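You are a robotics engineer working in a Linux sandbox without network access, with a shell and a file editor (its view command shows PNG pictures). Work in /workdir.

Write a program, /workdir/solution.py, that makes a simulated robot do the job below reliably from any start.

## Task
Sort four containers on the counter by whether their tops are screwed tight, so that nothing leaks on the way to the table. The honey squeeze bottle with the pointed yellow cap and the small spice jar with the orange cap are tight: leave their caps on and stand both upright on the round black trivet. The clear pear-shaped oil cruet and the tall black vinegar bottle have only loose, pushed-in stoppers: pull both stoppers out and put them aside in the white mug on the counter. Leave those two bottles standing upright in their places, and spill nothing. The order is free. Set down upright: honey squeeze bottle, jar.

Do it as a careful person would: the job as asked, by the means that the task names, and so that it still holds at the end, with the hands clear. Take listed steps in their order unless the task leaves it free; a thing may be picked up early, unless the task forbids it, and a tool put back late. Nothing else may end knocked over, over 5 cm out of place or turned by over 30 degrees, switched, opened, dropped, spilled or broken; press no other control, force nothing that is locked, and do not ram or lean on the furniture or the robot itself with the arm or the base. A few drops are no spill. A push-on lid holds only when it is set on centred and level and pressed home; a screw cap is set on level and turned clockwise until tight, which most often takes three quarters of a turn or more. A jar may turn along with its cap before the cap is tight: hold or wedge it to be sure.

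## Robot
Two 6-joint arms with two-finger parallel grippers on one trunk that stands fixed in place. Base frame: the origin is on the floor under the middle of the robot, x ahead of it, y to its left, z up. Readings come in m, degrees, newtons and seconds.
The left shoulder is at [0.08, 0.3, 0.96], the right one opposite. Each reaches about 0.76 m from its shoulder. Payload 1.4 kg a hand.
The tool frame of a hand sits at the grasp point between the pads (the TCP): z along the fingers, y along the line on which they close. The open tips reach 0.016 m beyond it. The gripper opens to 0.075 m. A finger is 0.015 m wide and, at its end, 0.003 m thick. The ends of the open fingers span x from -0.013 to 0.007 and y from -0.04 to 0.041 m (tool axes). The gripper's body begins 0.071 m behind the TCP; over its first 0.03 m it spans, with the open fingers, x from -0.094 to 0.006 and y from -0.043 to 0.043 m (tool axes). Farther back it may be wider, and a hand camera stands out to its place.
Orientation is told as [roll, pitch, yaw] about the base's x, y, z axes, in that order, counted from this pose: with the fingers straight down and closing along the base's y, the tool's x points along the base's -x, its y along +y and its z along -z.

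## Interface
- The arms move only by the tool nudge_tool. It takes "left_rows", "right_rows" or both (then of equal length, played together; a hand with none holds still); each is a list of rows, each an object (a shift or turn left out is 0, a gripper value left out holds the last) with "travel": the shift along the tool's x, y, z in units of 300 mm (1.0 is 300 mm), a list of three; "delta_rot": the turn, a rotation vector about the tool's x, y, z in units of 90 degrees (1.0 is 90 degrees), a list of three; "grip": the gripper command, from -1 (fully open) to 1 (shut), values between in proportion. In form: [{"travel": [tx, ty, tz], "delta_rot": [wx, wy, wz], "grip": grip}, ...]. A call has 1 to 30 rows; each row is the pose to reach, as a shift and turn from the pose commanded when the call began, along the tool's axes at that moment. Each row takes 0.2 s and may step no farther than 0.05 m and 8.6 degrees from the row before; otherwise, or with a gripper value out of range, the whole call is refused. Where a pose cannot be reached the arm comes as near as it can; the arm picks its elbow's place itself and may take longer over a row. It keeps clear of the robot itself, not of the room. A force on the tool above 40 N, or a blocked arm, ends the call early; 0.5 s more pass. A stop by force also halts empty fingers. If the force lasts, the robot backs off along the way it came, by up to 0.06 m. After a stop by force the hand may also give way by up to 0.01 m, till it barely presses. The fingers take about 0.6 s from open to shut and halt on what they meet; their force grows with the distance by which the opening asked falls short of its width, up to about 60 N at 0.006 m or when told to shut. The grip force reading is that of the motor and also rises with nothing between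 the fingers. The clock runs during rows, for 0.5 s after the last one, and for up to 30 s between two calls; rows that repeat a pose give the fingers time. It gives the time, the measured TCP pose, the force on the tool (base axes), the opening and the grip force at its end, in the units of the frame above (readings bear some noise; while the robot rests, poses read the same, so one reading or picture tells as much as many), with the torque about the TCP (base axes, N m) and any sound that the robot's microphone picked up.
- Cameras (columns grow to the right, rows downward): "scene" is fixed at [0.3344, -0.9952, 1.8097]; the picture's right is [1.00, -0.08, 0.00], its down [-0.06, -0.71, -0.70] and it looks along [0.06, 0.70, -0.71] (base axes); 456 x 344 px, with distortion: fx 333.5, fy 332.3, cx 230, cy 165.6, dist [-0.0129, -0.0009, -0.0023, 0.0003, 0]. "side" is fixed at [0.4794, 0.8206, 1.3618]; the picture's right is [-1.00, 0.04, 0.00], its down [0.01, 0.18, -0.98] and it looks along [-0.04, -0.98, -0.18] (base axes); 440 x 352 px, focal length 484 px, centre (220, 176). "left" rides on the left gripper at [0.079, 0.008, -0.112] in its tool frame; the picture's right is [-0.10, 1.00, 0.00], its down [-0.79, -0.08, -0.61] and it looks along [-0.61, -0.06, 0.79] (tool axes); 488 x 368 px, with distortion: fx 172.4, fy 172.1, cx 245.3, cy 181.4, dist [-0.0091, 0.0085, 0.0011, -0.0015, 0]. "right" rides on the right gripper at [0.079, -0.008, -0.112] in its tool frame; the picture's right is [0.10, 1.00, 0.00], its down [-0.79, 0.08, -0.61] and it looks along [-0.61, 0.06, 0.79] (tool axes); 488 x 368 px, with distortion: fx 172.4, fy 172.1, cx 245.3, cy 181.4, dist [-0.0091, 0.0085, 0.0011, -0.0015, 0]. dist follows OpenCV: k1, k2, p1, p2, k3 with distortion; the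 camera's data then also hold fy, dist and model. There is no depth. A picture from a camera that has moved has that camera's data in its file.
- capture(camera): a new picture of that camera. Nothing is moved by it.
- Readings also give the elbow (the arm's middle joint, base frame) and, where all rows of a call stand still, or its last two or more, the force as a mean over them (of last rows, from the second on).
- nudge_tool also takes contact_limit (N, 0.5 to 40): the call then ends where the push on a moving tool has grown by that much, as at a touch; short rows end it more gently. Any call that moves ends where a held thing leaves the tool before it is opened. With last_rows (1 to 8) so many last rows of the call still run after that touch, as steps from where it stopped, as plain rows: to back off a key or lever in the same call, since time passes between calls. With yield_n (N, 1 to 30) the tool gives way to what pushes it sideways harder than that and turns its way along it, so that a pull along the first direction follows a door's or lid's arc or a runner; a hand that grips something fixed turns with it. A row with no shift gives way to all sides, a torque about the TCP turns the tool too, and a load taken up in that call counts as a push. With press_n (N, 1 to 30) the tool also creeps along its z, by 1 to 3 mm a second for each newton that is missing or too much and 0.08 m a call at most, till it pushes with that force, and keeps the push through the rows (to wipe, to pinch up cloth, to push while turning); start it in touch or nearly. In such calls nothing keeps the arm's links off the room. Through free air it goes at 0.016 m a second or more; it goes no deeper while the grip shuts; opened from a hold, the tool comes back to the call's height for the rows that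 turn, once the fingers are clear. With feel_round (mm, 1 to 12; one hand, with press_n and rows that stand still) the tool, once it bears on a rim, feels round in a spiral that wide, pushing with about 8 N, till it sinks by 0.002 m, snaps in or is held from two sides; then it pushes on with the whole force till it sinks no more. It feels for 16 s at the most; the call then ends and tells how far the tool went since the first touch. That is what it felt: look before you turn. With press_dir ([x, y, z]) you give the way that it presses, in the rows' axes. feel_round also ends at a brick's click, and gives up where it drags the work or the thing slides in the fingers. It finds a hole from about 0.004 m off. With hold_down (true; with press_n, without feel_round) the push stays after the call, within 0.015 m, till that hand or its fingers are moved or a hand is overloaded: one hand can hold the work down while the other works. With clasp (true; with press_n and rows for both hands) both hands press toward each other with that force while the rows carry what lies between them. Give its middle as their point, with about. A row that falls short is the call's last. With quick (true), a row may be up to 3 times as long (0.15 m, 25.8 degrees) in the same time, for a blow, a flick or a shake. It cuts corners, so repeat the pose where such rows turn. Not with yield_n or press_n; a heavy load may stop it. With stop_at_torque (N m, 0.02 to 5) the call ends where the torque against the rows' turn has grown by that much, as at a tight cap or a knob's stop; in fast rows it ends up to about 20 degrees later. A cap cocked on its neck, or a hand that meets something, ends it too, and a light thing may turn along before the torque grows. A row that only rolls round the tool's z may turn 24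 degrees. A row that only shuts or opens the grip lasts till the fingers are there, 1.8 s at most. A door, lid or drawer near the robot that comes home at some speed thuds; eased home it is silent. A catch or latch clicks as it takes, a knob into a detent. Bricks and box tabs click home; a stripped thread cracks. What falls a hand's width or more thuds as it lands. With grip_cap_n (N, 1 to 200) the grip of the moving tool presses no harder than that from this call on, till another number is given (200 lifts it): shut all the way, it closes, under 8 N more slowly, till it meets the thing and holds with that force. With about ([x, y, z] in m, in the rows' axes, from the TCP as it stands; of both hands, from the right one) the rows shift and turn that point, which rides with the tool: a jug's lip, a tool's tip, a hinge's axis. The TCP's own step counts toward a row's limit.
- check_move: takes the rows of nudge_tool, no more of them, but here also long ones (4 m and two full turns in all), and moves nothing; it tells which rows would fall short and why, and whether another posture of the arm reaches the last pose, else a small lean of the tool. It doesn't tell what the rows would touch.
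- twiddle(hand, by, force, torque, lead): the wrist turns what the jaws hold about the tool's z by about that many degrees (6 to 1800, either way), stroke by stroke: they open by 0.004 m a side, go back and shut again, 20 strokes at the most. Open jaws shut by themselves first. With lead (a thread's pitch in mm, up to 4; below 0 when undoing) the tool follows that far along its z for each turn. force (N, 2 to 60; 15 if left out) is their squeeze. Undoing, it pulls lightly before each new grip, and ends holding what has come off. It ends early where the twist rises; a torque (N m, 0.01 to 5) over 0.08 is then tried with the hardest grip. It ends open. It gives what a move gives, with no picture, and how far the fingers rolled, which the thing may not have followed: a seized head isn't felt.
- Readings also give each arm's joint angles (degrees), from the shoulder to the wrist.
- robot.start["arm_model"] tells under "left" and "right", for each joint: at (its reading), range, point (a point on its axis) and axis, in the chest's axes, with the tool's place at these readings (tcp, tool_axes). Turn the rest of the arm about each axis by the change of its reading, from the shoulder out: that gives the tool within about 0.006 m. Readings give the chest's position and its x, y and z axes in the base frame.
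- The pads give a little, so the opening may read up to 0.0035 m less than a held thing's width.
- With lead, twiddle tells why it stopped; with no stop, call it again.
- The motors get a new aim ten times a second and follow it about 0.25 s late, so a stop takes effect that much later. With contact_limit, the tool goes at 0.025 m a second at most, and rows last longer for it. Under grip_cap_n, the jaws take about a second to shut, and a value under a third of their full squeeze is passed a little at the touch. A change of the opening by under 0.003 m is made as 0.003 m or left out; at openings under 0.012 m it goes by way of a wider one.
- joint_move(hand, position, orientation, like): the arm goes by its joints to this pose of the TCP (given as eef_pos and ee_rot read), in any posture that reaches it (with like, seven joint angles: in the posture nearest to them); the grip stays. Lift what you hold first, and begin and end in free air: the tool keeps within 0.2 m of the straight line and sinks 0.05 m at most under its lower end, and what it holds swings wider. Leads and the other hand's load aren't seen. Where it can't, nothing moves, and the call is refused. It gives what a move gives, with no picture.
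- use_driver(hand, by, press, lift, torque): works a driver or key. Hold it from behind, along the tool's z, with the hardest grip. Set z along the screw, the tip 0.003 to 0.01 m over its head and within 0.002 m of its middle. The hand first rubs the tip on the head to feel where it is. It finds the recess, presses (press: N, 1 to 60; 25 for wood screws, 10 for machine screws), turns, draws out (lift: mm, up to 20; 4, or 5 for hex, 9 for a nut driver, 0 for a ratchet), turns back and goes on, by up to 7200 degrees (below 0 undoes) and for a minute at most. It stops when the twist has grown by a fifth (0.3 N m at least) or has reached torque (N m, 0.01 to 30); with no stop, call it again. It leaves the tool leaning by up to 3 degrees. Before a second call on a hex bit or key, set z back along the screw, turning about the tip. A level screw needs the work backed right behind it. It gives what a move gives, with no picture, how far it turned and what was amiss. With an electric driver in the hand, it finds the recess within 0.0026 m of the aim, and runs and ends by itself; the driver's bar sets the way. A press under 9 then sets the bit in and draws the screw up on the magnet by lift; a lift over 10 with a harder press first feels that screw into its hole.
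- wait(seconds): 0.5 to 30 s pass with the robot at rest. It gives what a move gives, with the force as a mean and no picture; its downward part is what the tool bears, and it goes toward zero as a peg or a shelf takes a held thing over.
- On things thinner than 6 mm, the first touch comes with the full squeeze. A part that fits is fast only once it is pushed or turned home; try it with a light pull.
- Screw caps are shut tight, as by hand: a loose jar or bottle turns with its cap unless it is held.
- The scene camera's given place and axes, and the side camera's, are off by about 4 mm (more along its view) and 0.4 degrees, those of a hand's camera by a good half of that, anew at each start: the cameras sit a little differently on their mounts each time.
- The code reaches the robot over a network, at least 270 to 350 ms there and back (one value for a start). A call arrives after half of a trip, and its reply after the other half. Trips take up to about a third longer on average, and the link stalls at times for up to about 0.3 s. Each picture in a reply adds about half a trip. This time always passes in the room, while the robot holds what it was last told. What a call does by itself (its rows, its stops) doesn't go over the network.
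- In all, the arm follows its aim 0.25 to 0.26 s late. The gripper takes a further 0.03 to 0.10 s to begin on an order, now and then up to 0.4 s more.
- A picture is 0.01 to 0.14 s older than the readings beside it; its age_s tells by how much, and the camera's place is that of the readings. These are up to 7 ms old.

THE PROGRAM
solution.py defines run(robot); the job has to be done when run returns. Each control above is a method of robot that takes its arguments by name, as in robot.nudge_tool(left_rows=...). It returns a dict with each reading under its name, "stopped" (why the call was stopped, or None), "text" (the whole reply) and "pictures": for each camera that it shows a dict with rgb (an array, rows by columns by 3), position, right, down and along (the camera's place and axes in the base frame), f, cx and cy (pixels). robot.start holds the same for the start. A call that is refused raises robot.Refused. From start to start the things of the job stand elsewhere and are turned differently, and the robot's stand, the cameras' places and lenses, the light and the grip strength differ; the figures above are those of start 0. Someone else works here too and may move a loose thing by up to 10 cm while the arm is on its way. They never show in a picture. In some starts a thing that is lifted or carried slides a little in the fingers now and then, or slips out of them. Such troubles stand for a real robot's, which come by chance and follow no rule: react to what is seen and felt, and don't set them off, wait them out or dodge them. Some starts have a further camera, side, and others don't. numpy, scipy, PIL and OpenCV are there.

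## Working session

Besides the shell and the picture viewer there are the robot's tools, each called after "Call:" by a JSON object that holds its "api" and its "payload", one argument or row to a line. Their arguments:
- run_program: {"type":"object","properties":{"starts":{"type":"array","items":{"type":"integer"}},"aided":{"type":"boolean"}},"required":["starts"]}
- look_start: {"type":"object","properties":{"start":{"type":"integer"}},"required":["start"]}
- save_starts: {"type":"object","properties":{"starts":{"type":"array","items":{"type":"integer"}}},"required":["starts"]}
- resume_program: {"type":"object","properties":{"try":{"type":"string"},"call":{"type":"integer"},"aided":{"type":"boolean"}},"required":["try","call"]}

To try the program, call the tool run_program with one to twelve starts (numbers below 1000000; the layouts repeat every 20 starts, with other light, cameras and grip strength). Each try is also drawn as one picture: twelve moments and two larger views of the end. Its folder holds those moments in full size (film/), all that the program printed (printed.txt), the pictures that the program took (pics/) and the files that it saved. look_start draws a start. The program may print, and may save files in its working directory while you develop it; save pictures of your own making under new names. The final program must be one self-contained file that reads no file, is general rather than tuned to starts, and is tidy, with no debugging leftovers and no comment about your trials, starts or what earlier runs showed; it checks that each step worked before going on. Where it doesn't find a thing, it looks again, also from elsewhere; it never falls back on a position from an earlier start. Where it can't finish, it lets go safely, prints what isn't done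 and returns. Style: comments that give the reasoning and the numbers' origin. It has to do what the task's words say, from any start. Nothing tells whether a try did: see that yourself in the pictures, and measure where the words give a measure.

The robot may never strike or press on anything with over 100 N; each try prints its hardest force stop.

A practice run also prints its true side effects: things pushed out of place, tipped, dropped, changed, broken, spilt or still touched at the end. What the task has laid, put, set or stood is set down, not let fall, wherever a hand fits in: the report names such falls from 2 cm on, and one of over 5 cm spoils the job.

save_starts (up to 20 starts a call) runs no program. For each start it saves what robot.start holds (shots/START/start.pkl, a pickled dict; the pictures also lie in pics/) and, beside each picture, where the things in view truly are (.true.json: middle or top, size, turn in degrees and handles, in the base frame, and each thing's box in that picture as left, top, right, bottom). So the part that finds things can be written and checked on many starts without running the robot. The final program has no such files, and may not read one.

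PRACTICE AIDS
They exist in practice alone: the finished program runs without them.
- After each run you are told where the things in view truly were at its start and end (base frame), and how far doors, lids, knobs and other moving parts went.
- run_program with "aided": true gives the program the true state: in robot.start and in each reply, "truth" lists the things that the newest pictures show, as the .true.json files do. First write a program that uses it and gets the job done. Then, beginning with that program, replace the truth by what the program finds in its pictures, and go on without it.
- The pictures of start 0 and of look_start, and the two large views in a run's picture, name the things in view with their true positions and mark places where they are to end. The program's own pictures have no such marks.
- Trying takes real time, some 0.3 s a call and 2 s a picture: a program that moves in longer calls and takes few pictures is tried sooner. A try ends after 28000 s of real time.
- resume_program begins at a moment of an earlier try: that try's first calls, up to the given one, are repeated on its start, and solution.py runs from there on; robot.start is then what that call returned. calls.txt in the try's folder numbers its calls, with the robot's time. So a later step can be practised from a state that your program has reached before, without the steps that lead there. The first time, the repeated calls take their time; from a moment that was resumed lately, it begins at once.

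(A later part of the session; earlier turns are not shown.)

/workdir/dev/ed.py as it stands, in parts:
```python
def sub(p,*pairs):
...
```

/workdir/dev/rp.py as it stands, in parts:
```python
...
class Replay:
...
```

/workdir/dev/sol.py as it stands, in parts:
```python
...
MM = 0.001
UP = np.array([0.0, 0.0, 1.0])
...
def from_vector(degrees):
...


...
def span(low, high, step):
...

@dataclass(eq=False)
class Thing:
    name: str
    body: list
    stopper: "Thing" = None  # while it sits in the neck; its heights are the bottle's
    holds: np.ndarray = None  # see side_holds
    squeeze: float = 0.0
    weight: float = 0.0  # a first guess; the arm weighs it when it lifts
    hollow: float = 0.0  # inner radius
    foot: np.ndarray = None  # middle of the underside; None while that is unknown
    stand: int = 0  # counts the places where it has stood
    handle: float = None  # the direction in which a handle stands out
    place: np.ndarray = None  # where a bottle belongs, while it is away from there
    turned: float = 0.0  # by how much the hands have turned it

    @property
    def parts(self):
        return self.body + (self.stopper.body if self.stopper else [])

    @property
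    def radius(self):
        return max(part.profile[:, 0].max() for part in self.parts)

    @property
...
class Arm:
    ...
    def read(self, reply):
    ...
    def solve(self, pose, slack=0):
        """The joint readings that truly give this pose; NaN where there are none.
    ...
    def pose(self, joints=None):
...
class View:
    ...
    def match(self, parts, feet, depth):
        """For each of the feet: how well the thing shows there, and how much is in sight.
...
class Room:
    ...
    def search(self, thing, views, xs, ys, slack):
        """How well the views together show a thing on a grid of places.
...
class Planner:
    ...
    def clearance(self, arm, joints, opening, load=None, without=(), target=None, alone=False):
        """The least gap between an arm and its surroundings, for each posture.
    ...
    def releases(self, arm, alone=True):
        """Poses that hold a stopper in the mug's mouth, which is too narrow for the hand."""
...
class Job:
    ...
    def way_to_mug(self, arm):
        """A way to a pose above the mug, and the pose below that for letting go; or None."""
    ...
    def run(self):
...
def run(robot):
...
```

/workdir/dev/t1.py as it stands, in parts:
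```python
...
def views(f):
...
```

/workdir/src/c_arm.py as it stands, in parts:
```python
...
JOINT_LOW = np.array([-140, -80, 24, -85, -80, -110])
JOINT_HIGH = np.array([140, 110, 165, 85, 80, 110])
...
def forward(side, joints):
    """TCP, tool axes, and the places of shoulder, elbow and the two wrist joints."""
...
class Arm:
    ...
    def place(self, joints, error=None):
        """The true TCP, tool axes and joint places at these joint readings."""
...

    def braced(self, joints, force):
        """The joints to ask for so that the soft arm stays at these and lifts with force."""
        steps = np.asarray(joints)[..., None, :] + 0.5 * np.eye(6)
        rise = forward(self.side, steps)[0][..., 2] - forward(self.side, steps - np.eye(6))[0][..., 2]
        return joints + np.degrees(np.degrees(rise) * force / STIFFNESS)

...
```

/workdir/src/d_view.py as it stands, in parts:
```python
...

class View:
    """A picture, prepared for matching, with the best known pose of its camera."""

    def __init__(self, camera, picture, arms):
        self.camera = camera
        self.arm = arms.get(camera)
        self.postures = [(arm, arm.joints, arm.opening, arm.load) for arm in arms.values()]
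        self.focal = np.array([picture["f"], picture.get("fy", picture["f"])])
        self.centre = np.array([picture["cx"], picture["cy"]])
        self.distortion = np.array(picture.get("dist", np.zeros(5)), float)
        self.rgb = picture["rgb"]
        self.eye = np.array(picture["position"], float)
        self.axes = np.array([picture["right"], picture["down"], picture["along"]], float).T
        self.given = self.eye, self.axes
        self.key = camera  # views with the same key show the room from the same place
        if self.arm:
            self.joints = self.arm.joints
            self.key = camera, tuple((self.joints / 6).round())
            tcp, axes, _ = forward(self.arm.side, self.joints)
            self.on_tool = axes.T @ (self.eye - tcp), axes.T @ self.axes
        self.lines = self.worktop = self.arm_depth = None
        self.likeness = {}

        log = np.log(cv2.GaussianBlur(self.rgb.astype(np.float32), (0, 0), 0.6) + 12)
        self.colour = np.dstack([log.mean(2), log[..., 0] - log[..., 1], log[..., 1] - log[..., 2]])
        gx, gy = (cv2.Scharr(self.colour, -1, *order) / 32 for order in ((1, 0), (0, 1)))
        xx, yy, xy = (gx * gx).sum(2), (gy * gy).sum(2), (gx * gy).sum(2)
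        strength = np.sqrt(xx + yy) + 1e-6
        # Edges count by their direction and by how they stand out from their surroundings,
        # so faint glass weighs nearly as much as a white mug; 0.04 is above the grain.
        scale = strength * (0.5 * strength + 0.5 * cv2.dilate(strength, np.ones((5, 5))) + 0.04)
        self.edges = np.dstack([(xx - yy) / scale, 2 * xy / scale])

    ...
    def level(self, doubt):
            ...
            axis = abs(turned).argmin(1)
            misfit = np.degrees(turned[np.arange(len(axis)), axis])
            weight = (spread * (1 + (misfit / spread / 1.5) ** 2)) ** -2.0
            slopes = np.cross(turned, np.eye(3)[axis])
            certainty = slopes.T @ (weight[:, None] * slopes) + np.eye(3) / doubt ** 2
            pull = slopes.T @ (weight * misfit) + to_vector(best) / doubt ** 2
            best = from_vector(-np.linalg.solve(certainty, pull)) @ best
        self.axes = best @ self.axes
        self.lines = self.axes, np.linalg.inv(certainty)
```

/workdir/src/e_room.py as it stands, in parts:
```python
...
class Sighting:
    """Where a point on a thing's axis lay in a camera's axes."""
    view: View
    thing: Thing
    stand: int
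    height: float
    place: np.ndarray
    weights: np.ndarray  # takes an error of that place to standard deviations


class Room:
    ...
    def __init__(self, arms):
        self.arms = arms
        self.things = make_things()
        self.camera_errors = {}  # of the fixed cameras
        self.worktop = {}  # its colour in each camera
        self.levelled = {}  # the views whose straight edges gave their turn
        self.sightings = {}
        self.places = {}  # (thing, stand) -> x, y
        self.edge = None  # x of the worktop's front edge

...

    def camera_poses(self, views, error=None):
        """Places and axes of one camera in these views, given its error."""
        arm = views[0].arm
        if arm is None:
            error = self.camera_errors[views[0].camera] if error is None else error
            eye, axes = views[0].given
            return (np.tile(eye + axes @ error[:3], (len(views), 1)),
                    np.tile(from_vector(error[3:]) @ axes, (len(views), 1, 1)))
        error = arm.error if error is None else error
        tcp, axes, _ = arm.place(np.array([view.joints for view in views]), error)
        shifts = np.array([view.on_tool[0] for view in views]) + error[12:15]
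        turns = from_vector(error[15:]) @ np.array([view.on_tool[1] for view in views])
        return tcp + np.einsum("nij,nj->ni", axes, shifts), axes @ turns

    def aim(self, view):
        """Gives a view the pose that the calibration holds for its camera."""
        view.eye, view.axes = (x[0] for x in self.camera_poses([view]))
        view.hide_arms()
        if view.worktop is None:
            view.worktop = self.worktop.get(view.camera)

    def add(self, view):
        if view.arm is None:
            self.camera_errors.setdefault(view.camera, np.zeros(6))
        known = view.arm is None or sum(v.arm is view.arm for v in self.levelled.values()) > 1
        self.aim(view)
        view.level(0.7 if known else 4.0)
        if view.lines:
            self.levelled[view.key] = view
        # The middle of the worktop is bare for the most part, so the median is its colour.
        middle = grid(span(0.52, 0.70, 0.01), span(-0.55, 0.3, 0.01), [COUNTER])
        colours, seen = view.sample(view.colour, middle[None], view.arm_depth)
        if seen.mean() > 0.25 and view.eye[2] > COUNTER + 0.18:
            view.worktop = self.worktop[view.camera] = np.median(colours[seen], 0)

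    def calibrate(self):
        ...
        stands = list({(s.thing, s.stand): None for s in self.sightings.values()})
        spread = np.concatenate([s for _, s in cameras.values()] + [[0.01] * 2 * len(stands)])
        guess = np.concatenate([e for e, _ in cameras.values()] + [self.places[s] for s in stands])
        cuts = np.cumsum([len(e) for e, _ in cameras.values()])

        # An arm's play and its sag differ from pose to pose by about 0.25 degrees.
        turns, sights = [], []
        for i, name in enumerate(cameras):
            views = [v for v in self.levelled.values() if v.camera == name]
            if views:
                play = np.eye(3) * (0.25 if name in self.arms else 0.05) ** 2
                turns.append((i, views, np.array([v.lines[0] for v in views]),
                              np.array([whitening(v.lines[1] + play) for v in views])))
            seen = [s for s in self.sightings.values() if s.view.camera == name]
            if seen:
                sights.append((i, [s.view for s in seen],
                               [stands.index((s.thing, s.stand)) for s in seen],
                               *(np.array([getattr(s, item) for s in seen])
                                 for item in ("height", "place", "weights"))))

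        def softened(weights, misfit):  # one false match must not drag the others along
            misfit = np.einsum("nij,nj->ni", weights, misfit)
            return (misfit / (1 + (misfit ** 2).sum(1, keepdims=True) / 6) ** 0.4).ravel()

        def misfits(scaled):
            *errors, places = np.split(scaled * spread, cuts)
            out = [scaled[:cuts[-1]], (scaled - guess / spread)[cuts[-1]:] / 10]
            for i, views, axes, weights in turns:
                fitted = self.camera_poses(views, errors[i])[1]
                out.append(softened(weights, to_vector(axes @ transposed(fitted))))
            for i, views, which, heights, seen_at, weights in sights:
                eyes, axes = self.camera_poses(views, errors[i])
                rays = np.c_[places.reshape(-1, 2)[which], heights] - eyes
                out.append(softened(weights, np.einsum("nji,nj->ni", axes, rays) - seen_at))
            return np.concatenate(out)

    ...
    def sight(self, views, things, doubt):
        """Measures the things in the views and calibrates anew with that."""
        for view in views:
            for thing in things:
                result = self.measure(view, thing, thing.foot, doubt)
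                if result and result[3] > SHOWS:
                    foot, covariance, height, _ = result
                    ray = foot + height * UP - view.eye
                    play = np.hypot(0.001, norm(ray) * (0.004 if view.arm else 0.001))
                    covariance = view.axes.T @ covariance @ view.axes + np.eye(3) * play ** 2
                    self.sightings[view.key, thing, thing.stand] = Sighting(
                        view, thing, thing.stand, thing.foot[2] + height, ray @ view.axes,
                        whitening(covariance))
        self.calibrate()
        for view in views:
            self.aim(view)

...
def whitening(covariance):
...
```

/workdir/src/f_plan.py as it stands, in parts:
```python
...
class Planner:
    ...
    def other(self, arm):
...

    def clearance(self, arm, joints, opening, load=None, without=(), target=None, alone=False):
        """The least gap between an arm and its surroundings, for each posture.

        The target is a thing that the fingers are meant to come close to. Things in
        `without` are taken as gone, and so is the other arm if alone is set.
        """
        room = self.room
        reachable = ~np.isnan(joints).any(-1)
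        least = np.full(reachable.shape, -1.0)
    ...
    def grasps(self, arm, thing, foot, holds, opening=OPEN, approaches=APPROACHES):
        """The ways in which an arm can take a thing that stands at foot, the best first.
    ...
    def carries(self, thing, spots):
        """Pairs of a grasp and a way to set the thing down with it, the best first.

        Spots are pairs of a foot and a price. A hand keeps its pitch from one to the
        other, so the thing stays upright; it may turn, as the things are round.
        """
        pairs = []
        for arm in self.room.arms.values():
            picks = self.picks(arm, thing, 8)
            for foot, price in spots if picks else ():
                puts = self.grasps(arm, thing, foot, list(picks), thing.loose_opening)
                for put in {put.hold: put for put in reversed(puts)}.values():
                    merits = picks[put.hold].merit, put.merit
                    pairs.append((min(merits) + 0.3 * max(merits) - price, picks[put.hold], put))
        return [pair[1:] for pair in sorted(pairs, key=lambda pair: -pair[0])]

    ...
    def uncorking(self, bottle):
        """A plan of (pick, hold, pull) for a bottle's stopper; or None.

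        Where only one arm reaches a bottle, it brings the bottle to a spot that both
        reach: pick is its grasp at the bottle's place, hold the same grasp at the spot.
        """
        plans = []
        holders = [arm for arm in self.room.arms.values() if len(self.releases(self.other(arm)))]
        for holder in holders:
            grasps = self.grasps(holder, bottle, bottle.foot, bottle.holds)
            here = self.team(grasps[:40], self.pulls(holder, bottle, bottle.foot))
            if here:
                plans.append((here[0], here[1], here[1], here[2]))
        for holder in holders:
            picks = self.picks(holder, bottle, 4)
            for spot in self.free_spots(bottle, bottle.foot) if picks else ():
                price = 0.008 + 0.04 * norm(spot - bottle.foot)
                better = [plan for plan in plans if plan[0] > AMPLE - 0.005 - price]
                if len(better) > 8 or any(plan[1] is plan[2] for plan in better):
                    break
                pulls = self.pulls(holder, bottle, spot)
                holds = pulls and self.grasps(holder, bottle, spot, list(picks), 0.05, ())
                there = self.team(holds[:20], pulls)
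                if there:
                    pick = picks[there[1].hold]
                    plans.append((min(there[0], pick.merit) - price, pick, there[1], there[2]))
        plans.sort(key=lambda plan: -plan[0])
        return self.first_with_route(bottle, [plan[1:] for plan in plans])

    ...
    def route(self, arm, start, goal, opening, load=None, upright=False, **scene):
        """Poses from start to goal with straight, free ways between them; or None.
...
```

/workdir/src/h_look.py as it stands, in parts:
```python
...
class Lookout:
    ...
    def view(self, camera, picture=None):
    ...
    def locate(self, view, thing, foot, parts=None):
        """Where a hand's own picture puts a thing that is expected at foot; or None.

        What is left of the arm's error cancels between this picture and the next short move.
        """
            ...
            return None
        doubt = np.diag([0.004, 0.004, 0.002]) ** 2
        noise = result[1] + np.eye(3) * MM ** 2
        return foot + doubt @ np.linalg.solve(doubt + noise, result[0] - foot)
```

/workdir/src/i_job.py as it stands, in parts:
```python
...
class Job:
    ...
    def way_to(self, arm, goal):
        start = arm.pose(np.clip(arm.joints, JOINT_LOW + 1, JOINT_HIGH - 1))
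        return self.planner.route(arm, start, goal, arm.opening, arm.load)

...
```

```bash
cd /workdir; sed -n 8,50p runs/016_start15/trace.txt | cut -c1-200; echo; grep -n -A32 "pull oil" runs/016_start19/trace.txt | cut -c1-200
```

```text
[13] uncork vinegar bottle
[13] take vinegar bottle l h140 y-25 p0 m16
   grip[14] l 0.075 None -> 0.075
   move[15] l 1 [0.578 0.054 1.07 ] [-25.   0.] miss [-0.4 -0.3 -1.9  0.1  0.2] w0.00 o75.0
   look[18]  mug [2,-1,0] jar [7,-6,0] hon [4,-3,0] vin [2,-1,0] cru [3,-2,0]
   locate vinegar bottle [-1.1 -0.4  0.2]
   move[20] l 2 [0.647 0.019 1.07 ] [-25.   0.] miss [-0.2  0.6  2.5  0.1 -0.2] w0.00 o75.0
   settle[21] [0.2 0.4 0.3 0.1 0. ]
   look[24]  mug [2,-2,0] jar [8,-7,0] hon [4,-4,0] vin [2,-1,0] cru [5,-2,0]
   locate vinegar bottle [-0.1  0.9  0.1]
   settle[24] [-1.3 -1.5 -0.9  0.2  0.2]
   grip[25] l 0 45 -> 0.0468
[25] pull vinegar bottle left r h257 y59 p0 m20
   grip[26] r 0.06 None -> 0.06
   move[27] r 1 [ 0.606 -0.042  1.187] [59.  0.] miss [-0.9 -0.1  0.5 -0.2  0. ] w0.00 o60.0
   look[30]  mug [2,-1,0] jar [8,-6,0] hon [4,-2,0] vin [2,0,0] cru [5,-1,0]
   locate vinegar bottle [-1.9 -1.   0.6]
   move[32] r 2 [0.644 0.026 1.188] [59.  0.] miss [ 0.1 -0.1  2.4  0.1 -0.1] w0.00 o60.0
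   settle[32] [ 0.1 -0.1  2.4  0.1 -0.1]
   look[35]  mug [2,-1,0] jar [8,-6,0] hon [4,-2,0] vin [2,0,0] cru [5,-1,0]
   locate vinegar bottle [-0.2 -3.4  0.9]
   settle[38] [-1.   0.4  1.9 -0.  -0. ]
   grip[39] r 0 60 -> 0.026
  !! 43 ['heard: pop']
[44] let_go left 
   grip[45] l 0.069 None -> 0.0688
   move[46] l 1 [0.576 0.055 1.07 ] [-25.   0.] miss [ 0.8 -0.7 -5.4  0.1  0.9] w0.00 o68.8
   look[49]  mug [3,0,0] jar [7,-5,0] hon [4,-2,0] vin [2,-1,0] cru [6,-1,0]
   move[50] l 1 [0.29 0.3  1.18] [ 0. 48.] miss [ 2.4 -1.5 -1.3  0.1  0.5] w0.00 o68.8
   look[54]  mug [3,-1,0] jar [8,-6,0] hon [4,-3,0] vin [3,-1,0] cru [6,-2,0]
[54] stow vinegar bottle's stopper
PRINT Trouble with the vinegar bottle's stopper: the right hand has no free way to the mug.
[54] recover
[54] free_hand left
[54] free_hand right
[54] free_hand left
[54] free_hand right
[54] free_hand left
[54] free_hand right
   look[58]  mug [3,-1,0] jar [8,-6,0] hon [4,-3,0] vin [3,-1,0] cru [6,-2,0]
[58] uncork oil cruet
[58] take oil cruet l h115 y-69 p0 m23
   grip[59] l 0.075 None -> 0.0748

67:[80] pull oil cruet left r h228 y65 p0 m23
68-   grip[81] r 0.06 None -> 0.06
69-   move[82] r 1 [0.526 0.082 1.158] [65.  0.] miss [ 0.1 -0.8  2.1 -0.3  0. ] w0.00 o60.0
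70-   look[85]  mug [-2,-3,0] jar [1,-6,0] hon [1,-6,0] vin [1,-3,0] cru [2,-1,0]
71-   locate oil cruet [-5.9 -1.2  2.2]
72-   move[87] r 2 [0.554 0.152 1.16 ] [65.  0.] miss [ 0.2 -0.8  2.8 -0.1 -0.2] w0.00 o60.0
73-   settle[88] [ 0.  -1.   1.7 -0.1  0.1]
74-   look[91]  mug [-1,-3,0] jar [1,-6,0] hon [1,-7,0] vin [1,-3,0] cru [2,-1,0]
75-   locate oil cruet [ 3.4 11.7  0.4]
76-   settle[93] [-0.2  1.6  0.2  0.  -0.1]
77-   grip[94] r 0 60 -> 0.0217
78-  !! 96 ['heard: pop']
79-[97] carry left l h115 y-10 p0 m25
80-   move[98] l 1 [0.563 0.145 1.067] [-39.   0.] miss [ 0.5 -0.5 -3.9 -0.1  0.3] w4.40 o43.2
81-   move[99] l 1 [0.633 0.199 1.067] [-10.   0.] miss [-1.4 -0.   0.4 -0.4 -0.2] w4.40 o43.2
82-   look[102]  mug [-1,-3,0] jar [1,-6,0] hon [1,-6,0] vin [1,-3,0] cru [2,-1,3]
83-   move[103] l 1 [0.633 0.199 1.051] [-10.   0.] miss [ 0.2  0.4  3.5 -0.  -0.4] w4.40 o43.2
84-[103] stand_down left
85-   move[104] l 1 [0.634 0.2   1.054] [-10.   0.] miss [ 0.2  1.8 -6.6  0.2  1.3] w-1.00 o43.2
86-   move[105] l 1 [0.634 0.2   1.048] [-10.   0.] miss [-1.1 -0.  -0.7  0.   0.4] w-1.00 o42.9
87-[106] let_go left 
88-   grip[107] l 0.075 None -> 0.0751
89-   move[108] l 1 [0.555 0.213 1.048] [-10.   0.] miss [ 0.8  0.3 -0.4  0.2  0.3] w0.00 o75.1
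90-   look[111]  mug [-1,-3,0] jar [2,-6,0] hon [2,-6,0] vin [1,-3,0] cru [2,-2,0]
91-   move[112] l 1 [0.29 0.3  1.18] [ 0. 48.] miss [ 0.3  0.1 -2.3 -0.4  0.3] w0.00 o75.1
92-   look[116]  mug [-1,-4,0] jar [2,-7,0] hon [1,-7,0] vin [1,-3,0] cru [2,-3,0]
93-[116] stow oil cruet's stopper
94-PRINT Trouble with the oil cruet's stopper: the right hand has no free way to the mug.
95-[116] recover
96-[116] free_hand left
97-[116] free_hand right
98-[116] free_hand left
99-[116] free_hand right
```

```bash
cd /workdir; cp dev/sol.py dev/sol016.py; cat > dev/t6.py <<'E'
import sys; sys.path.insert(0,'dev')
from rp import *
import sol016 as S
R=Replay(sys.argv[1]); j=S.Job(R)
def stow(self,st):
    arm=[a for a in self.arms if a.holds is st][0]
    if self.way_to_mug(arm): return old(self,st)
    print('call',R.i,arm.name,arm.joints,arm.pose(),'edge',self.room.edge)
    start = arm.pose(np.clip(arm.joints, S.JOINT_LOW + 1, S.JOINT_HIGH - 1))
    print(start,arm.solve(start),arm.solve(start,5), self.planner.clearance(arm,arm.joints[None],arm.opening,arm.load))
    print(len(self.planner.releases(arm,False)))
    for k,kw,r in R.L[R.i-25:R.i]:
        if k=='nudge_tool': print(r[arm.name+'_joint angles'],r[arm.name+'_eef_pos'],r[arm.name+'_ee_rot'])
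    sys.exit()
old=S.Job.stow; S.Job.stow=stow
j.run()
E
python dev/t6.py runs/016_start15/log.pkl; python dev/t6.py runs/016_start19/log.pkl
```

```text
call 54 right [20.2 42.7 29.3 -8.5 38.8  0.1] [  0.62    0.012   1.32   60.624 -17.679] edge 0.4600000000000002
[  0.62    0.012   1.32   60.624 -17.679] [nan nan nan nan nan nan] [nan nan nan nan nan nan] [0.057]
144
[14.4, 26.3, 0.0, 69.4, -9.0, 44.8, -0.2] [0.5927, -0.0416, 1.1994] [-132.2, -86.5, -168.2]
[20.6, 46.2, 0.0, 35.7, 4.3, 50.9, 0.2] [0.6315, 0.0272, 1.2065] [-142.8, -86.3, -157.5]
[20.5, 46.4, 0.0, 36.1, 4.2, 50.8, 0.2] [0.6331, 0.0268, 1.2014] [-143.0, -86.8, -157.3]
[20.3, 46.2, 0.0, 37.1, 3.6, 50.7, 0.2] [0.6346, 0.0253, 1.1974] [-143.8, -87.1, -156.6]
[20.4, 45.9, 0.0, 35.8, 4.5, 50.7, -0.1] [0.6313, 0.0242, 1.2084] [-140.0, -86.1, -160.3]
[20.2, 45.8, 0.0, 36.1, 3.9, 51.1, 0.1] [0.633, 0.0226, 1.2088] [-141.7, -85.9, -159.1]
[20.1, 45.7, 0.0, 36.0, 3.7, 51.0, 0.0] [0.6333, 0.0214, 1.2112] [-140.9, -85.4, -160.0]
[20.1, 45.8, 0.0, 35.7, 3.5, 51.1, 0.2] [0.6334, 0.0217, 1.213] [-142.6, -85.2, -158.4]
[20.2, 46.0, 0.0, 35.2, 4.1, 51.2, 0.1] [0.6335, 0.0218, 1.2137] [-141.8, -85.3, -159.2]
[20.2, 42.7, 0.0, 29.9, -8.2, 51.3, 0.0] [0.6036, 0.0107, 1.3331] [-141.3, -64.5, -159.8]
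[20.2, 42.6, 0.0, 29.4, -8.5, 51.2, 0.1] [0.6015, 0.0103, 1.338] [-141.3, -63.6, -159.7]
[20.2, 42.6, 0.0, 29.4, -8.5, 51.2, 0.1] [0.6015, 0.0103, 1.338] [-141.3, -63.6, -159.7]
[20.2, 42.7, 0.0, 29.4, -8.5, 51.2, 0.1] [0.6015, 0.0103, 1.3381] [-141.3, -63.6, -159.7]
[20.2, 42.7, 0.0, 29.3, -8.5, 51.2, 0.1] [0.6016, 0.0102, 1.3381] [-141.3, -63.5, -159.7]
call 116 right [36.8 50.3 26.7 -3.7 26.1  1.8] [  0.552   0.158   1.258  65.59  -13.987] edge 0.40300000000000014
[  0.552   0.158   1.258  65.59  -13.987] [nan nan nan nan nan nan] [36.233 53.55  20.368 -0.703 26.645  9.731] [0.082]
161
[37.0, 51.5, 0.0, 34.0, 4.1, 63.8, 1.7] [0.5657, 0.1741, 1.1612] [105.6, -88.4, -42.4]
[36.9, 52.0, 0.0, 32.6, 4.6, 63.7, 1.7] [0.5666, 0.1735, 1.1644] [117.9, -88.5, -54.7]
[36.8, 52.0, 0.0, 32.6, 4.6, 63.7, 1.8] [0.5667, 0.1734, 1.1643] [116.2, -88.4, -53.0]
[36.7, 52.0, 0.0, 32.2, 4.4, 63.7, 1.8] [0.5675, 0.1726, 1.168] [133.7, -88.3, -70.6]
[36.8, 50.0, 0.0, 28.3, -4.5, 63.9, 1.8] [0.5566, 0.1643, 1.2589] [-159.8, -74.4, -137.1]
[36.8, 50.2, 0.0, 26.3, -3.6, 63.9, 1.8] [0.5546, 0.1626, 1.2672] [-159.4, -73.7, -137.5]
[36.8, 50.3, 0.0, 26.3, -3.6, 63.9, 1.8] [0.5546, 0.1627, 1.2672] [-159.4, -73.7, -137.5]
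[36.8, 50.3, 0.0, 26.3, -3.6, 63.9, 1.8] [0.5547, 0.1628, 1.2671] [-159.4, -73.7, -137.5]
[36.8, 50.3, 0.0, 26.2, -3.6, 63.9, 1.8] [0.5547, 0.1629, 1.267] [-159.4, -73.7, -137.5]
[36.8, 50.3, 0.0, 26.2, -3.6, 63.9, 1.8] [0.5547, 0.1629, 1.2669] [-159.4, -73.7, -137.5]
[36.8, 50.3, 0.0, 26.2, -3.6, 63.9, 1.8] [0.5547, 0.1629, 1.2669] [-159.4, -73.7, -137.5]
[36.8, 50.3, 0.0, 26.6, -3.7, 63.9, 1.8] [0.5552, 0.1633, 1.2653] [-159.4, -73.9, -137.4]
[36.8, 50.3, 0.0, 26.6, -3.7, 63.9, 1.8] [0.5553, 0.1634, 1.2651] [-159.4, -73.9, -137.4]
[36.8, 50.3, 0.0, 26.6, -3.7, 63.9, 1.8] [0.5554, 0.1635, 1.2648] [-159.5, -73.9, -137.4]
[36.8, 50.3, 0.0, 26.7, -3.7, 63.9, 1.8] [0.5555, 0.1637, 1.2641] [-159.5, -74.0, -137.4]
```

```bash
cd /workdir; cat > dev/st.py <<'E'
import sys,glob,re
for f in sorted(sum([glob.glob(f'runs/{a}_start*/trace.txt') for a in sys.argv[1:]],[])):
    L=open(f).read().split('\n')
    for i,l in enumerate(L):
        if re.match(r'\[\d+\] pull',l):
            out=[]; y=float(re.search(r' y(-?\d+)',l).group(1))
            import numpy as np
            for m in L[i+1:i+16]:
                if 'locate' in m:
                    v=re.search(r'\[(.*)\]',m)
                    if v:
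                        x=np.array(v.group(1).split(),float); c,s=np.cos(np.radians(y)),np.sin(np.radians(y)); out.append('(%5.1f %5.1f %4.1f)'%(x[0]*c+x[1]*s,-x[0]*s+x[1]*c,x[2]))
                    else: out.append('None')
                if 'grip' in m and ' 60 ' in m: out.append(m.split()[-1]); g=int(re.search(r'\[(\d+)',m).group(1))
                if 'pop' in m: out.append('F%d'%(4+2*(int(m.split()[1])-g))); break
            print(f[5:16],l.split()[2][:3],' '.join(l.split()[-5:]),*out)
E
python dev/st.py 012 013 015 016; grep -n -B8 -A32 "left the tool" runs/016_start16/trace.txt | cut -c1-160 | head -60
```

```text
012_start0/ vin r h257 y44 p16 m24 ( -1.1   4.9  1.8) ( -2.8   7.0  1.6) 0.0258 F14
012_start0/ oil r h228 y61 p0 m24 ( -2.5   3.0  0.9) ( -0.5   6.0 -0.0) 0.0236 F10
012_start4/ vin l h257 y-64 p16 m24 ( -1.0  -3.7  1.0) ( -2.7  -2.8  1.4) 0.0258 F12
012_start4/ oil r h228 y67 p16 m24 (  0.0  -1.4  0.1) ( -1.2  -2.7  1.5) 0.0241 F6
013_start1/ vin l h257 y-54 p16 m23 (  0.3  -1.7  0.2) ( -0.1  -3.4  1.5) 0.0261 F12
013_start1/ oil r h228 y67 p16 m24 (  0.2   2.9 -0.2) (  5.0   0.8 -3.2) 0.0235 F6
013_start2/ vin r h257 y36 p-8 m23 (  4.0   2.5 -1.1) ( -7.0   0.1  2.5) 0.0262 F12
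013_start2/ oil r h228 y58 p-8 m19 (  0.4   2.7  0.8) ( -4.9   2.2  1.6) 0.024 F8
013_start3/ vin r h257 y67 p8 m24 (  1.2   1.6  2.0) ( -2.7   2.6  1.9) 0.0258 F12
013_start3/ oil r h228 y65 p8 m24 ( -5.2   7.2  3.1) ( -2.0   7.6  0.7) 0.0235 F8
013_start5/ vin l h257 y-42 p16 m24 ( -1.1  -0.1 -0.5) ( -1.2  -0.9  0.1) 0.0259 F12
013_start5/ oil r h228 y51 p0 m25 ( -0.6   0.6  0.5) ( -2.6   0.8  0.2) 0.024 F6
013_start6/ vin l h257 y-43 p16 m25 ( -1.7  -4.6 -0.4) ( -1.4  -2.8  0.9) 0.0258 F12
013_start6/ oil r h228 y29 p16 m24 ( -2.6   1.8  2.8) ( -3.6  -1.1  1.4) 0.0236 F8
013_start7/ vin l h257 y-45 p16 m24 ( -3.0   1.0  2.6) ( -3.0  -0.4  1.6) 0.0255 F12
013_start7/ oil l h228 y-35 p16 m24 (  4.8  -1.1 -4.5) (  2.8  -0.5 -0.6) 0.0234 F8
013_start8/ vin l h257 y-31 p8 m25 ( -2.0  -3.2  1.0) ( -3.5  -2.7  1.6) 0.026 F14
013_start9/ vin r h257 y70 p0 m24 ( -0.9   4.7  0.7) (  1.3   3.1 -0.3) 0.0262 F12
013_start9/ oil r h228 y71 p0 m24 (  2.1   2.2 -0.1) (  1.1   3.6 -0.0) 0.0237 F8
015_start7/ vin l h257 y-45 p16 m24 ( -3.8  -1.4 -0.7) ( -2.9  -1.2  2.1) 0.0259 F12
015_start7/ oil l h228 y-35 p16 m24 (  1.3  -1.7 -0.9) (  1.1  -1.6 -0.3) 0.0238 F6
015_start8/ vin l h257 y-31 p8 m25 ( -0.4  -2.2  0.2) ( -1.0  -2.2  1.2) 0.026 F12
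015_start8/ oil r h228 y63 p0 m24 (  4.6   1.1 -0.9) (  3.8   1.1 -0.5) 0.0243 F6
016_start10 vin r h257 y52 p16 m24 ( -1.9   0.5  1.4) (  0.2   2.3  1.9) 0.026 F10
016_start10 oil r h228 y58 p16 m24 ( -0.2   4.0  0.1) ( -2.1   3.7  2.7) 0.0237 F8
016_start11 vin r h257 y38 p-16 m20 ( -7.5   0.5  2.8) (  3.8   0.6 -0.4) 0.0255 F14
016_start11 oil r h228 y70 p0 m24 ( -0.5   2.4  0.2) ( -0.2   2.1  0.4) 0.0241 F10
016_start14 vin r h257 y71 p0 m24 ( -4.3   3.0  2.1) ( -0.2   3.7  0.4) 0.0256 F10
016_start14 oil r h228 y84 p0 m24 ( -1.4   5.7  1.7) ( -5.4   5.9  1.2) 0.0239 F6
016_start15 vin r h257 y59 p0 m20 ( -1.8   1.1  0.6) ( -3.0  -1.6  0.9) 0.026 F12
016_start15 oil r h228 y38 p-8 m21
016_start15 oil r h228 y38 p-8 m21
016_start15 oil r h228 y38 p-8 m21
016_start15 oil r h228 y38 p-8 m21
016_start15 oil r h228 y38 p-8 m21
016_start16 vin l h257 y-56 p16 m24 ( -1.4   1.5  0.8) (  1.1  -1.7  1.2) 0.026 F10
016_start16 oil r h228 y48 p8 m19 (  0.1   8.1 -0.3) ( -0.2   6.0  0.8) 0.0241 F8
016_start19 vin r h257 y64 p0 m24 ( -2.7   2.1  1.1) ( -4.0   1.2  1.0) 0.0261 F12
016_start19 oil r h228 y65 p0 m23 ( -3.6   4.8  2.2) ( 12.0   1.9  0.4) 0.0217 F8
016_start9/ vin r h257 y70 p0 m24 ( -2.5   3.8  2.0) ( -0.1   1.0  0.7) 0.0262 F12
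016_start9/ oil r h228 y71 p0 m24 ( -0.3   1.3  0.4) ( -0.2   2.7 -0.1) 0.0237 F10
108-   locate honey bottle [0.3 0.2 1. ]
109-   move[134] r 2 [ 0.652 -0.163  1.057] [43. 22.] miss [-0.8 -0.2  2.6 -0.1 -0.1] w0.00 o74.8
110-   settle[135] [ 0.  -0.2  1.1 -0.1 -0.1]
111-   look[138]  mug [0,2,0] jar [1,2,0] hon [0,2,0] vin [0,3,0] tri [-4,0,0] cru [1,4,0]
112-   locate honey bottle [-1.5 -0.1  0.5]
113-   settle[141] [-0.4  0.  -2.1 -0.1  0. ]
114-   grip[142] r 0 15 -> 0.0253
115-[142] carry right r h126 y-11 p22 m17
116:  !! 143 ['stopped in row 5 (right hand): the held thing left the tool; the commanded pose is now the measured one']
117:PRINT Trouble with the honey bottle: stopped in row 5 (right hand): the held thing left the tool; the commanded pose is now the measured one.
118-[143] recover
119-[143] free_hand left
120-[143] free_hand right
121-[143] stand_down right
122-[144] let_go right
123-   grip[145] r 0.069 None -> 0.0688
124-   look[148]  mug [0,1,0] jar [0,2,0] hon [0,1,0] vin [0,2,0] cru [0,3,0]
125-   move[149] r 1 [ 0.29 -0.3   1.18] [ 0. 48.] miss [-1.3 -0.3  0.1 -0.3 -0.1] w0.00 o68.8
126-[149] free_hand left
127-[149] free_hand right
128-[149] free_hand left
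129-[149] free_hand right
130-   look[153]  mug [0,1,0] jar [-1,2,0] hon [1,2,0] vin [0,3,0] tri [-3,0,0] cru [0,4,0]
131-[153] deliver spice jar
132-[153] take spice jar r h58 y2 p38 m23
133-   grip[154] r 0.075 None -> 0.0748
134-   move[155] r 1 [ 0.523 -0.057  1.028] [ 2. 38.] miss [ 0.3 -1.9 -0.  -0.   0.1] w0.00 o74.8
135-   look[158]  mug [0,1,0] jar [-1,2,0] hon [0,1,0] vin [-1,2,0] tri [-4,-1,0] cru [-1,3,0]
136-   locate spice jar [1.9 0.4 0.2]
137-   move[160] r 2 [ 0.605 -0.055  0.988] [ 2. 38.] miss [-1.  -1.8  0.9  0.2  0.1] w0.00 o74.8
138-   settle[160] [-1.  -1.8  0.9  0.2  0.1]
139-   look[163]  mug [0,2,0] jar [0,2,0] hon [0,2,0] vin [-1,3,0] tri [-3,1,0] cru [0,4,0]
140-   locate spice jar [ 0.7 -1.8 -0.1]
141-   settle[163] [0.3 1.3 1.3 0.2 0.1]
142-   grip[164] r 0 25 -> 0.0415
143-[164] carry right r h58 y-11 p38 m20
144-   move[165] r 1 [ 0.604 -0.056  1.029] [ 2. 38.] miss [-1.5 -0.3 -1.4  0.1  0.2] w1.00 o41.5
145-   move[166] r 1 [ 0.479 -0.066  1.029] [ 7. 38.] miss [ 1.4 -0.9 -4.2 -0.3  0.5] w1.00 o41.5
146-   move[167] r 1 [ 0.448 -0.133  1.029] [10. 38.] miss [ 1.1  0.1 -3.4  0.1  0.4] w1.00 o41.5
147-   move[168] r 1 [ 0.472 -0.243  1.029] [-2. 38.] miss [-0.4 -1.6 -2.   0.3  0.4] w1.00 o41.1
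148-   move[169] r 1 [ 0.598 -0.409  1.029] [-11.  38.] miss [-1.3 -0.6 -0.8 -0.2  0.2] w1.00 o41.1
149-   look[172]  mug [0,2,0] jar [2,0,2] hon [0,2,0] vin [0,3,0] tri [-3,0,0] cru [-1,4,0]
```

```bash
cd /workdir; cat > /tmp/e1.py <<'E'
import sys; sys.path.insert(0,'dev')
from ed import *
sub('src/d_view.py',
'''class View:
    """A picture, prepared for matching, with the best known pose of its camera."""

    def __init__(self, camera, picture, arms):
        self.camera = camera
        self.arm = arms.get(camera)
''','''@dataclass(eq=False)
class Shot:
    """From where a picture was taken, as read. This is kept when the picture is dropped."""
    camera: str
    eye: np.ndarray  # of a hand's camera in the tool's axes, else in the base frame
    axes: np.ndarray
    arm: Arm = None
    joints: np.ndarray = None
    lines: tuple = None  # the axes that the straight edges give, and their covariance

    @property
    def key(self):
        """Shots with the same key show the room from the same place."""
        return self.camera, self.arm and tuple((self.joints / 6).round())


class View:
    """A picture, prepared for matching, with the best known pose of its camera."""

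    def __init__(self, camera, picture, arms):
        self.camera = camera
        self.arm = arms.get(camera)
''',
'''        self.given = self.eye, self.axes
        self.key = camera  # views with the same key show the room from the same place
        if self.arm:
            self.joints = self.arm.joints
            self.key = camera, tuple((self.joints / 6).round())
            tcp, axes, _ = forward(self.arm.side, self.joints)
            self.on_tool = axes.T @ (self.eye - tcp), axes.T @ self.axes
        self.lines = self.worktop = self.arm_depth = None
''','''        self.shot = Shot(camera, self.eye, self.axes)
        if self.arm:
            tcp, axes, _ = forward(self.arm.side, self.arm.joints)
            self.shot = Shot(camera, axes.T @ (self.eye - tcp), axes.T @ self.axes,
                             self.arm, self.arm.joints)
        self.worktop = self.arm_depth = None
''',
'self.lines = self.axes, np','self.shot.lines = self.axes, np')
sub('src/e_room.py',
'    view: View\n','    shot: Shot\n',
'the views whose straight edges','the shots whose straight edges',
'''    def camera_poses(self, views, error=None):
        """Places and axes of one camera in these views, given its error."""
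        arm = views[0].arm
        if arm is None:
            error = self.camera_errors[views[0].camera] if error is None else error
            eye, axes = views[0].given
            return (np.tile(eye + axes @ error[:3], (len(views), 1)),
                    np.tile(from_vector(error[3:]) @ axes, (len(views), 1, 1)))
        error = arm.error if error is None else error
        tcp, axes, _ = arm.place(np.array([view.joints for view in views]), error)
        shifts = np.array([view.on_tool[0] for view in views]) + error[12:15]
        turns = from_vector(error[15:]) @ np.array([view.on_tool[1] for view in views])
        return tcp + np.einsum("nij,nj->ni", axes, shifts), axes @ turns
''','''    def camera_poses(self, shots, error=None):
        """Places and axes of one camera in these shots, given its error."""
        arm = shots[0].arm
        eyes, axes = np.array([s.eye for s in shots]), np.array([s.axes for s in shots])
        if arm is None:
            error = self.camera_errors[shots[0].camera] if error is None else error
            return eyes + axes @ error[:3], from_vector(error[3:]) @ axes
        error = arm.error if error is None else error
        tcp, tool, _ = arm.place(np.array([shot.joints for shot in shots]), error)
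        return (tcp + np.einsum("nij,nj->ni", tool, eyes + error[12:15]),
                tool @ from_vector(error[15:]) @ axes)
''',
'self.camera_poses([view])','self.camera_poses([view.shot])',
'sum(v.arm is view.arm for v in self.levelled.values())','sum(s.arm is view.arm for s in self.levelled.values())',
'''        if view.lines:
            self.levelled[view.key] = view''','''        if view.shot.lines:
            self.levelled[view.shot.key] = view.shot''',
'''            views = [v for v in self.levelled.values() if v.camera == name]
            if views:
                play = np.eye(3) * (0.25 if name in self.arms else 0.05) ** 2
                turns.append((i, views, np.array([v.lines[0] for v in views]),
                              np.array([whitening(v.lines[1] + play) for v in views])))
            seen = [s for s in self.sightings.values() if s.view.camera == name]
            if seen:
                sights.append((i, [s.view for s in seen],''','''            shots = [s for s in self.levelled.values() if s.camera == name]
            if shots:
                play = np.eye(3) * (0.25 if name in self.arms else 0.05) ** 2
                turns.append((i, shots, np.array([s.lines[0] for s in shots]),
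                              np.array([whitening(s.lines[1] + play) for s in shots])))
            seen = [s for s in self.sightings.values() if s.shot.camera == name]
            if seen:
                sights.append((i, [s.shot for s in seen],''',
'''for i, views, axes, weights in turns:
                fitted = self.camera_poses(views,''','''for i, shots, axes, weights in turns:
                fitted = self.camera_poses(shots,''',
'''for i, views, which, heights, seen_at, weights in sights:
                eyes, axes = self.camera_poses(views,''','''for i, shots, which, heights, seen_at, weights in sights:
                eyes, axes = self.camera_poses(shots,''',
'''self.sightings[view.key, thing, thing.stand] = Sighting(
                        view, thing,''','''self.sightings[view.shot.key, thing, thing.stand] = Sighting(
                        view.shot, thing,''')
sub('src/h_look.py',
'''        doubt = np.diag([0.004, 0.004, 0.002]) ** 2
        noise = result[1] + np.eye(3) * MM ** 2
''','''        # The distance is told by the thing's size in the picture, which is good to about 4 %.
        ray = foot + result[2] * UP - view.eye
        noise = result[1] + np.eye(3) * MM ** 2 + np.outer(ray, ray) * 0.04 ** 2
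        doubt = np.diag([0.004, 0.004, 0.002]) ** 2
''')
sub('src/c_arm.py',
'''    def braced(self, joints, force):''','''    def nearest_pose(self):
        """A pose that a plan can start from, also after a jolt has rolled or stretched the arm."""
        joints = np.clip(self.joints, JOINT_LOW + 1, JOINT_HIGH - 1)
        rolled = joints + np.outer(span(-25, 25, 0.25), np.eye(6)[5])
        return self.pose(rolled[np.argmin(abs(self.place(rolled)[1][:, 2, 1]))])

    def braced(self, joints, force):''')
sub('src/i_job.py',
'''        start = arm.pose(np.clip(arm.joints, JOINT_LOW + 1, JOINT_HIGH - 1))
        return self.planner.route(arm, start, goal,''','''        return self.planner.route(arm, arm.nearest_pose(), goal,''')
sub('src/f_plan.py',
'''    def clearance(self, arm,''','''    def free_arms(self):
        return [arm for arm in self.room.arms.values() if arm.holds is None]

    def clearance(self, arm,''',
'''        for arm in self.room.arms.values():
            picks = self.picks(arm, thing, 8)''','''        for arm in self.free_arms():
            picks = self.picks(arm, thing, 8)''',
'''        for arm in self.room.arms.values():
            puts = self.grasps(arm, bottle, bottle.place''','''        for arm in self.free_arms():
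            puts = self.grasps(arm, bottle, bottle.place''',
'''        holders = [arm for arm in self.room.arms.values() if len(self.releases(self.other(arm)))]
''','''        holders = [arm for arm in self.free_arms()
                   if self.other(arm).holds is None and len(self.releases(self.other(arm)))]
''')
E
python /tmp/e1.py; dev/dev.sh; cat dev/t3.py dev/t4.py; ls runs/016_start19/pics | tail -5; ls runs/016_start15/pics | tail -5
```

```text
from t1 import *
off=pickle.load(open('dev/off.pkl','rb')); off[5]=np.array([0,0.2,0])
def setup(s):
    arms={'left':Arm('left',1),'right':Arm('right',-1)}; room=Room(arms); T=truths(s); room.edge=0.355+off[s][0]
    for k,th in room.things.items(): room.put(th,foot(T,NAME[k]))
    room.things['mug'].handle=T['white mug']['yaw']+180
    for a in arms.values(): a.home=np.array([0.29,0.3*a.side,1.18,0,48]); a.joints=a.solve(a.home); a.opening=0.0
    return room,Planner(room),arms

def G(g): return f'{g.arm.name[0]} h{g.hold[0]*1000:.0f}/{g.hold[1]*1000:.0f} y{g.pose[3]:.0f} p{g.pose[4]:.0f} m{g.merit*1000:.0f}'
def L(r): return 'NONE' if r is None else f'{len(r)}/{np.ptp(r[:,2])*1000:.0f}'
if __name__=='__main__':
  for s in [int(x) for x in sys.argv[1:]] or range(20):
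    room,pl,arms=setup(s); line=f'{s}'; t0=time.time()
    for k in ('vinegar','cruet'):
        th=room.things[k]; C=pl.uncorking(th)
        if not C: line+=f' | {k} NO'; continue
        a,b,c=C; r2=pl.carry_route(th,a,b)
        line+=f' | {k[:3]} {G(a)} > {norm(a.foot-b.foot)*100:.0f}cm y{b.pose[3]:.0f} + y{c.pose[3]:.0f} p{c.pose[4]:.0f} m{c.merit*1000:.0f} {L(r2)}'; th.stopper=None
    print(line,round(time.time()-t0,1)); line='  '; t0=time.time()
    for k in ('honey','jar'):
        th=room.things[k]; C=pl.delivery(th)
        if not C:
            C=pl.relay(th)
            if not C: line+=f' | {k} NO'; continue
            a,b=C; line+=f' | relay {G(a)} {L(pl.carry_route(th,a,b))}'; room.put(th,b.foot); C=pl.delivery(th)
        a,b=C; line+=f' | {k} {G(a)} > m{b.merit*1000:.0f} {L(pl.carry_route(th,a,b))}'; room.put(th,b.foot)
    print(line,round(time.time()-t0,1))
from t3 import *
for s in (18,17,11,2,9):
    room,pl,arms=setup(s)
    print(s,'edge',room.edge,{k:np.round(t.foot[:2],3).tolist() for k,t in room.things.items()},room.things['mug'].handle)
    for k in('vinegar','cruet'): room.things[k].stopper=None
    th=room.things['honey']; a,b=pl.delivery(th); room.put(th,b.foot)
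    th=room.things['jar']
    for a in arms.values():
        print('  ',[G(g) for g in pl.picks(a,th,8).values()])
205_right.png
206_scene.json
206_scene.png
207_side.json
207_side.png
282_right.png
283_scene.json
283_scene.png
284_side.json
284_side.png
```

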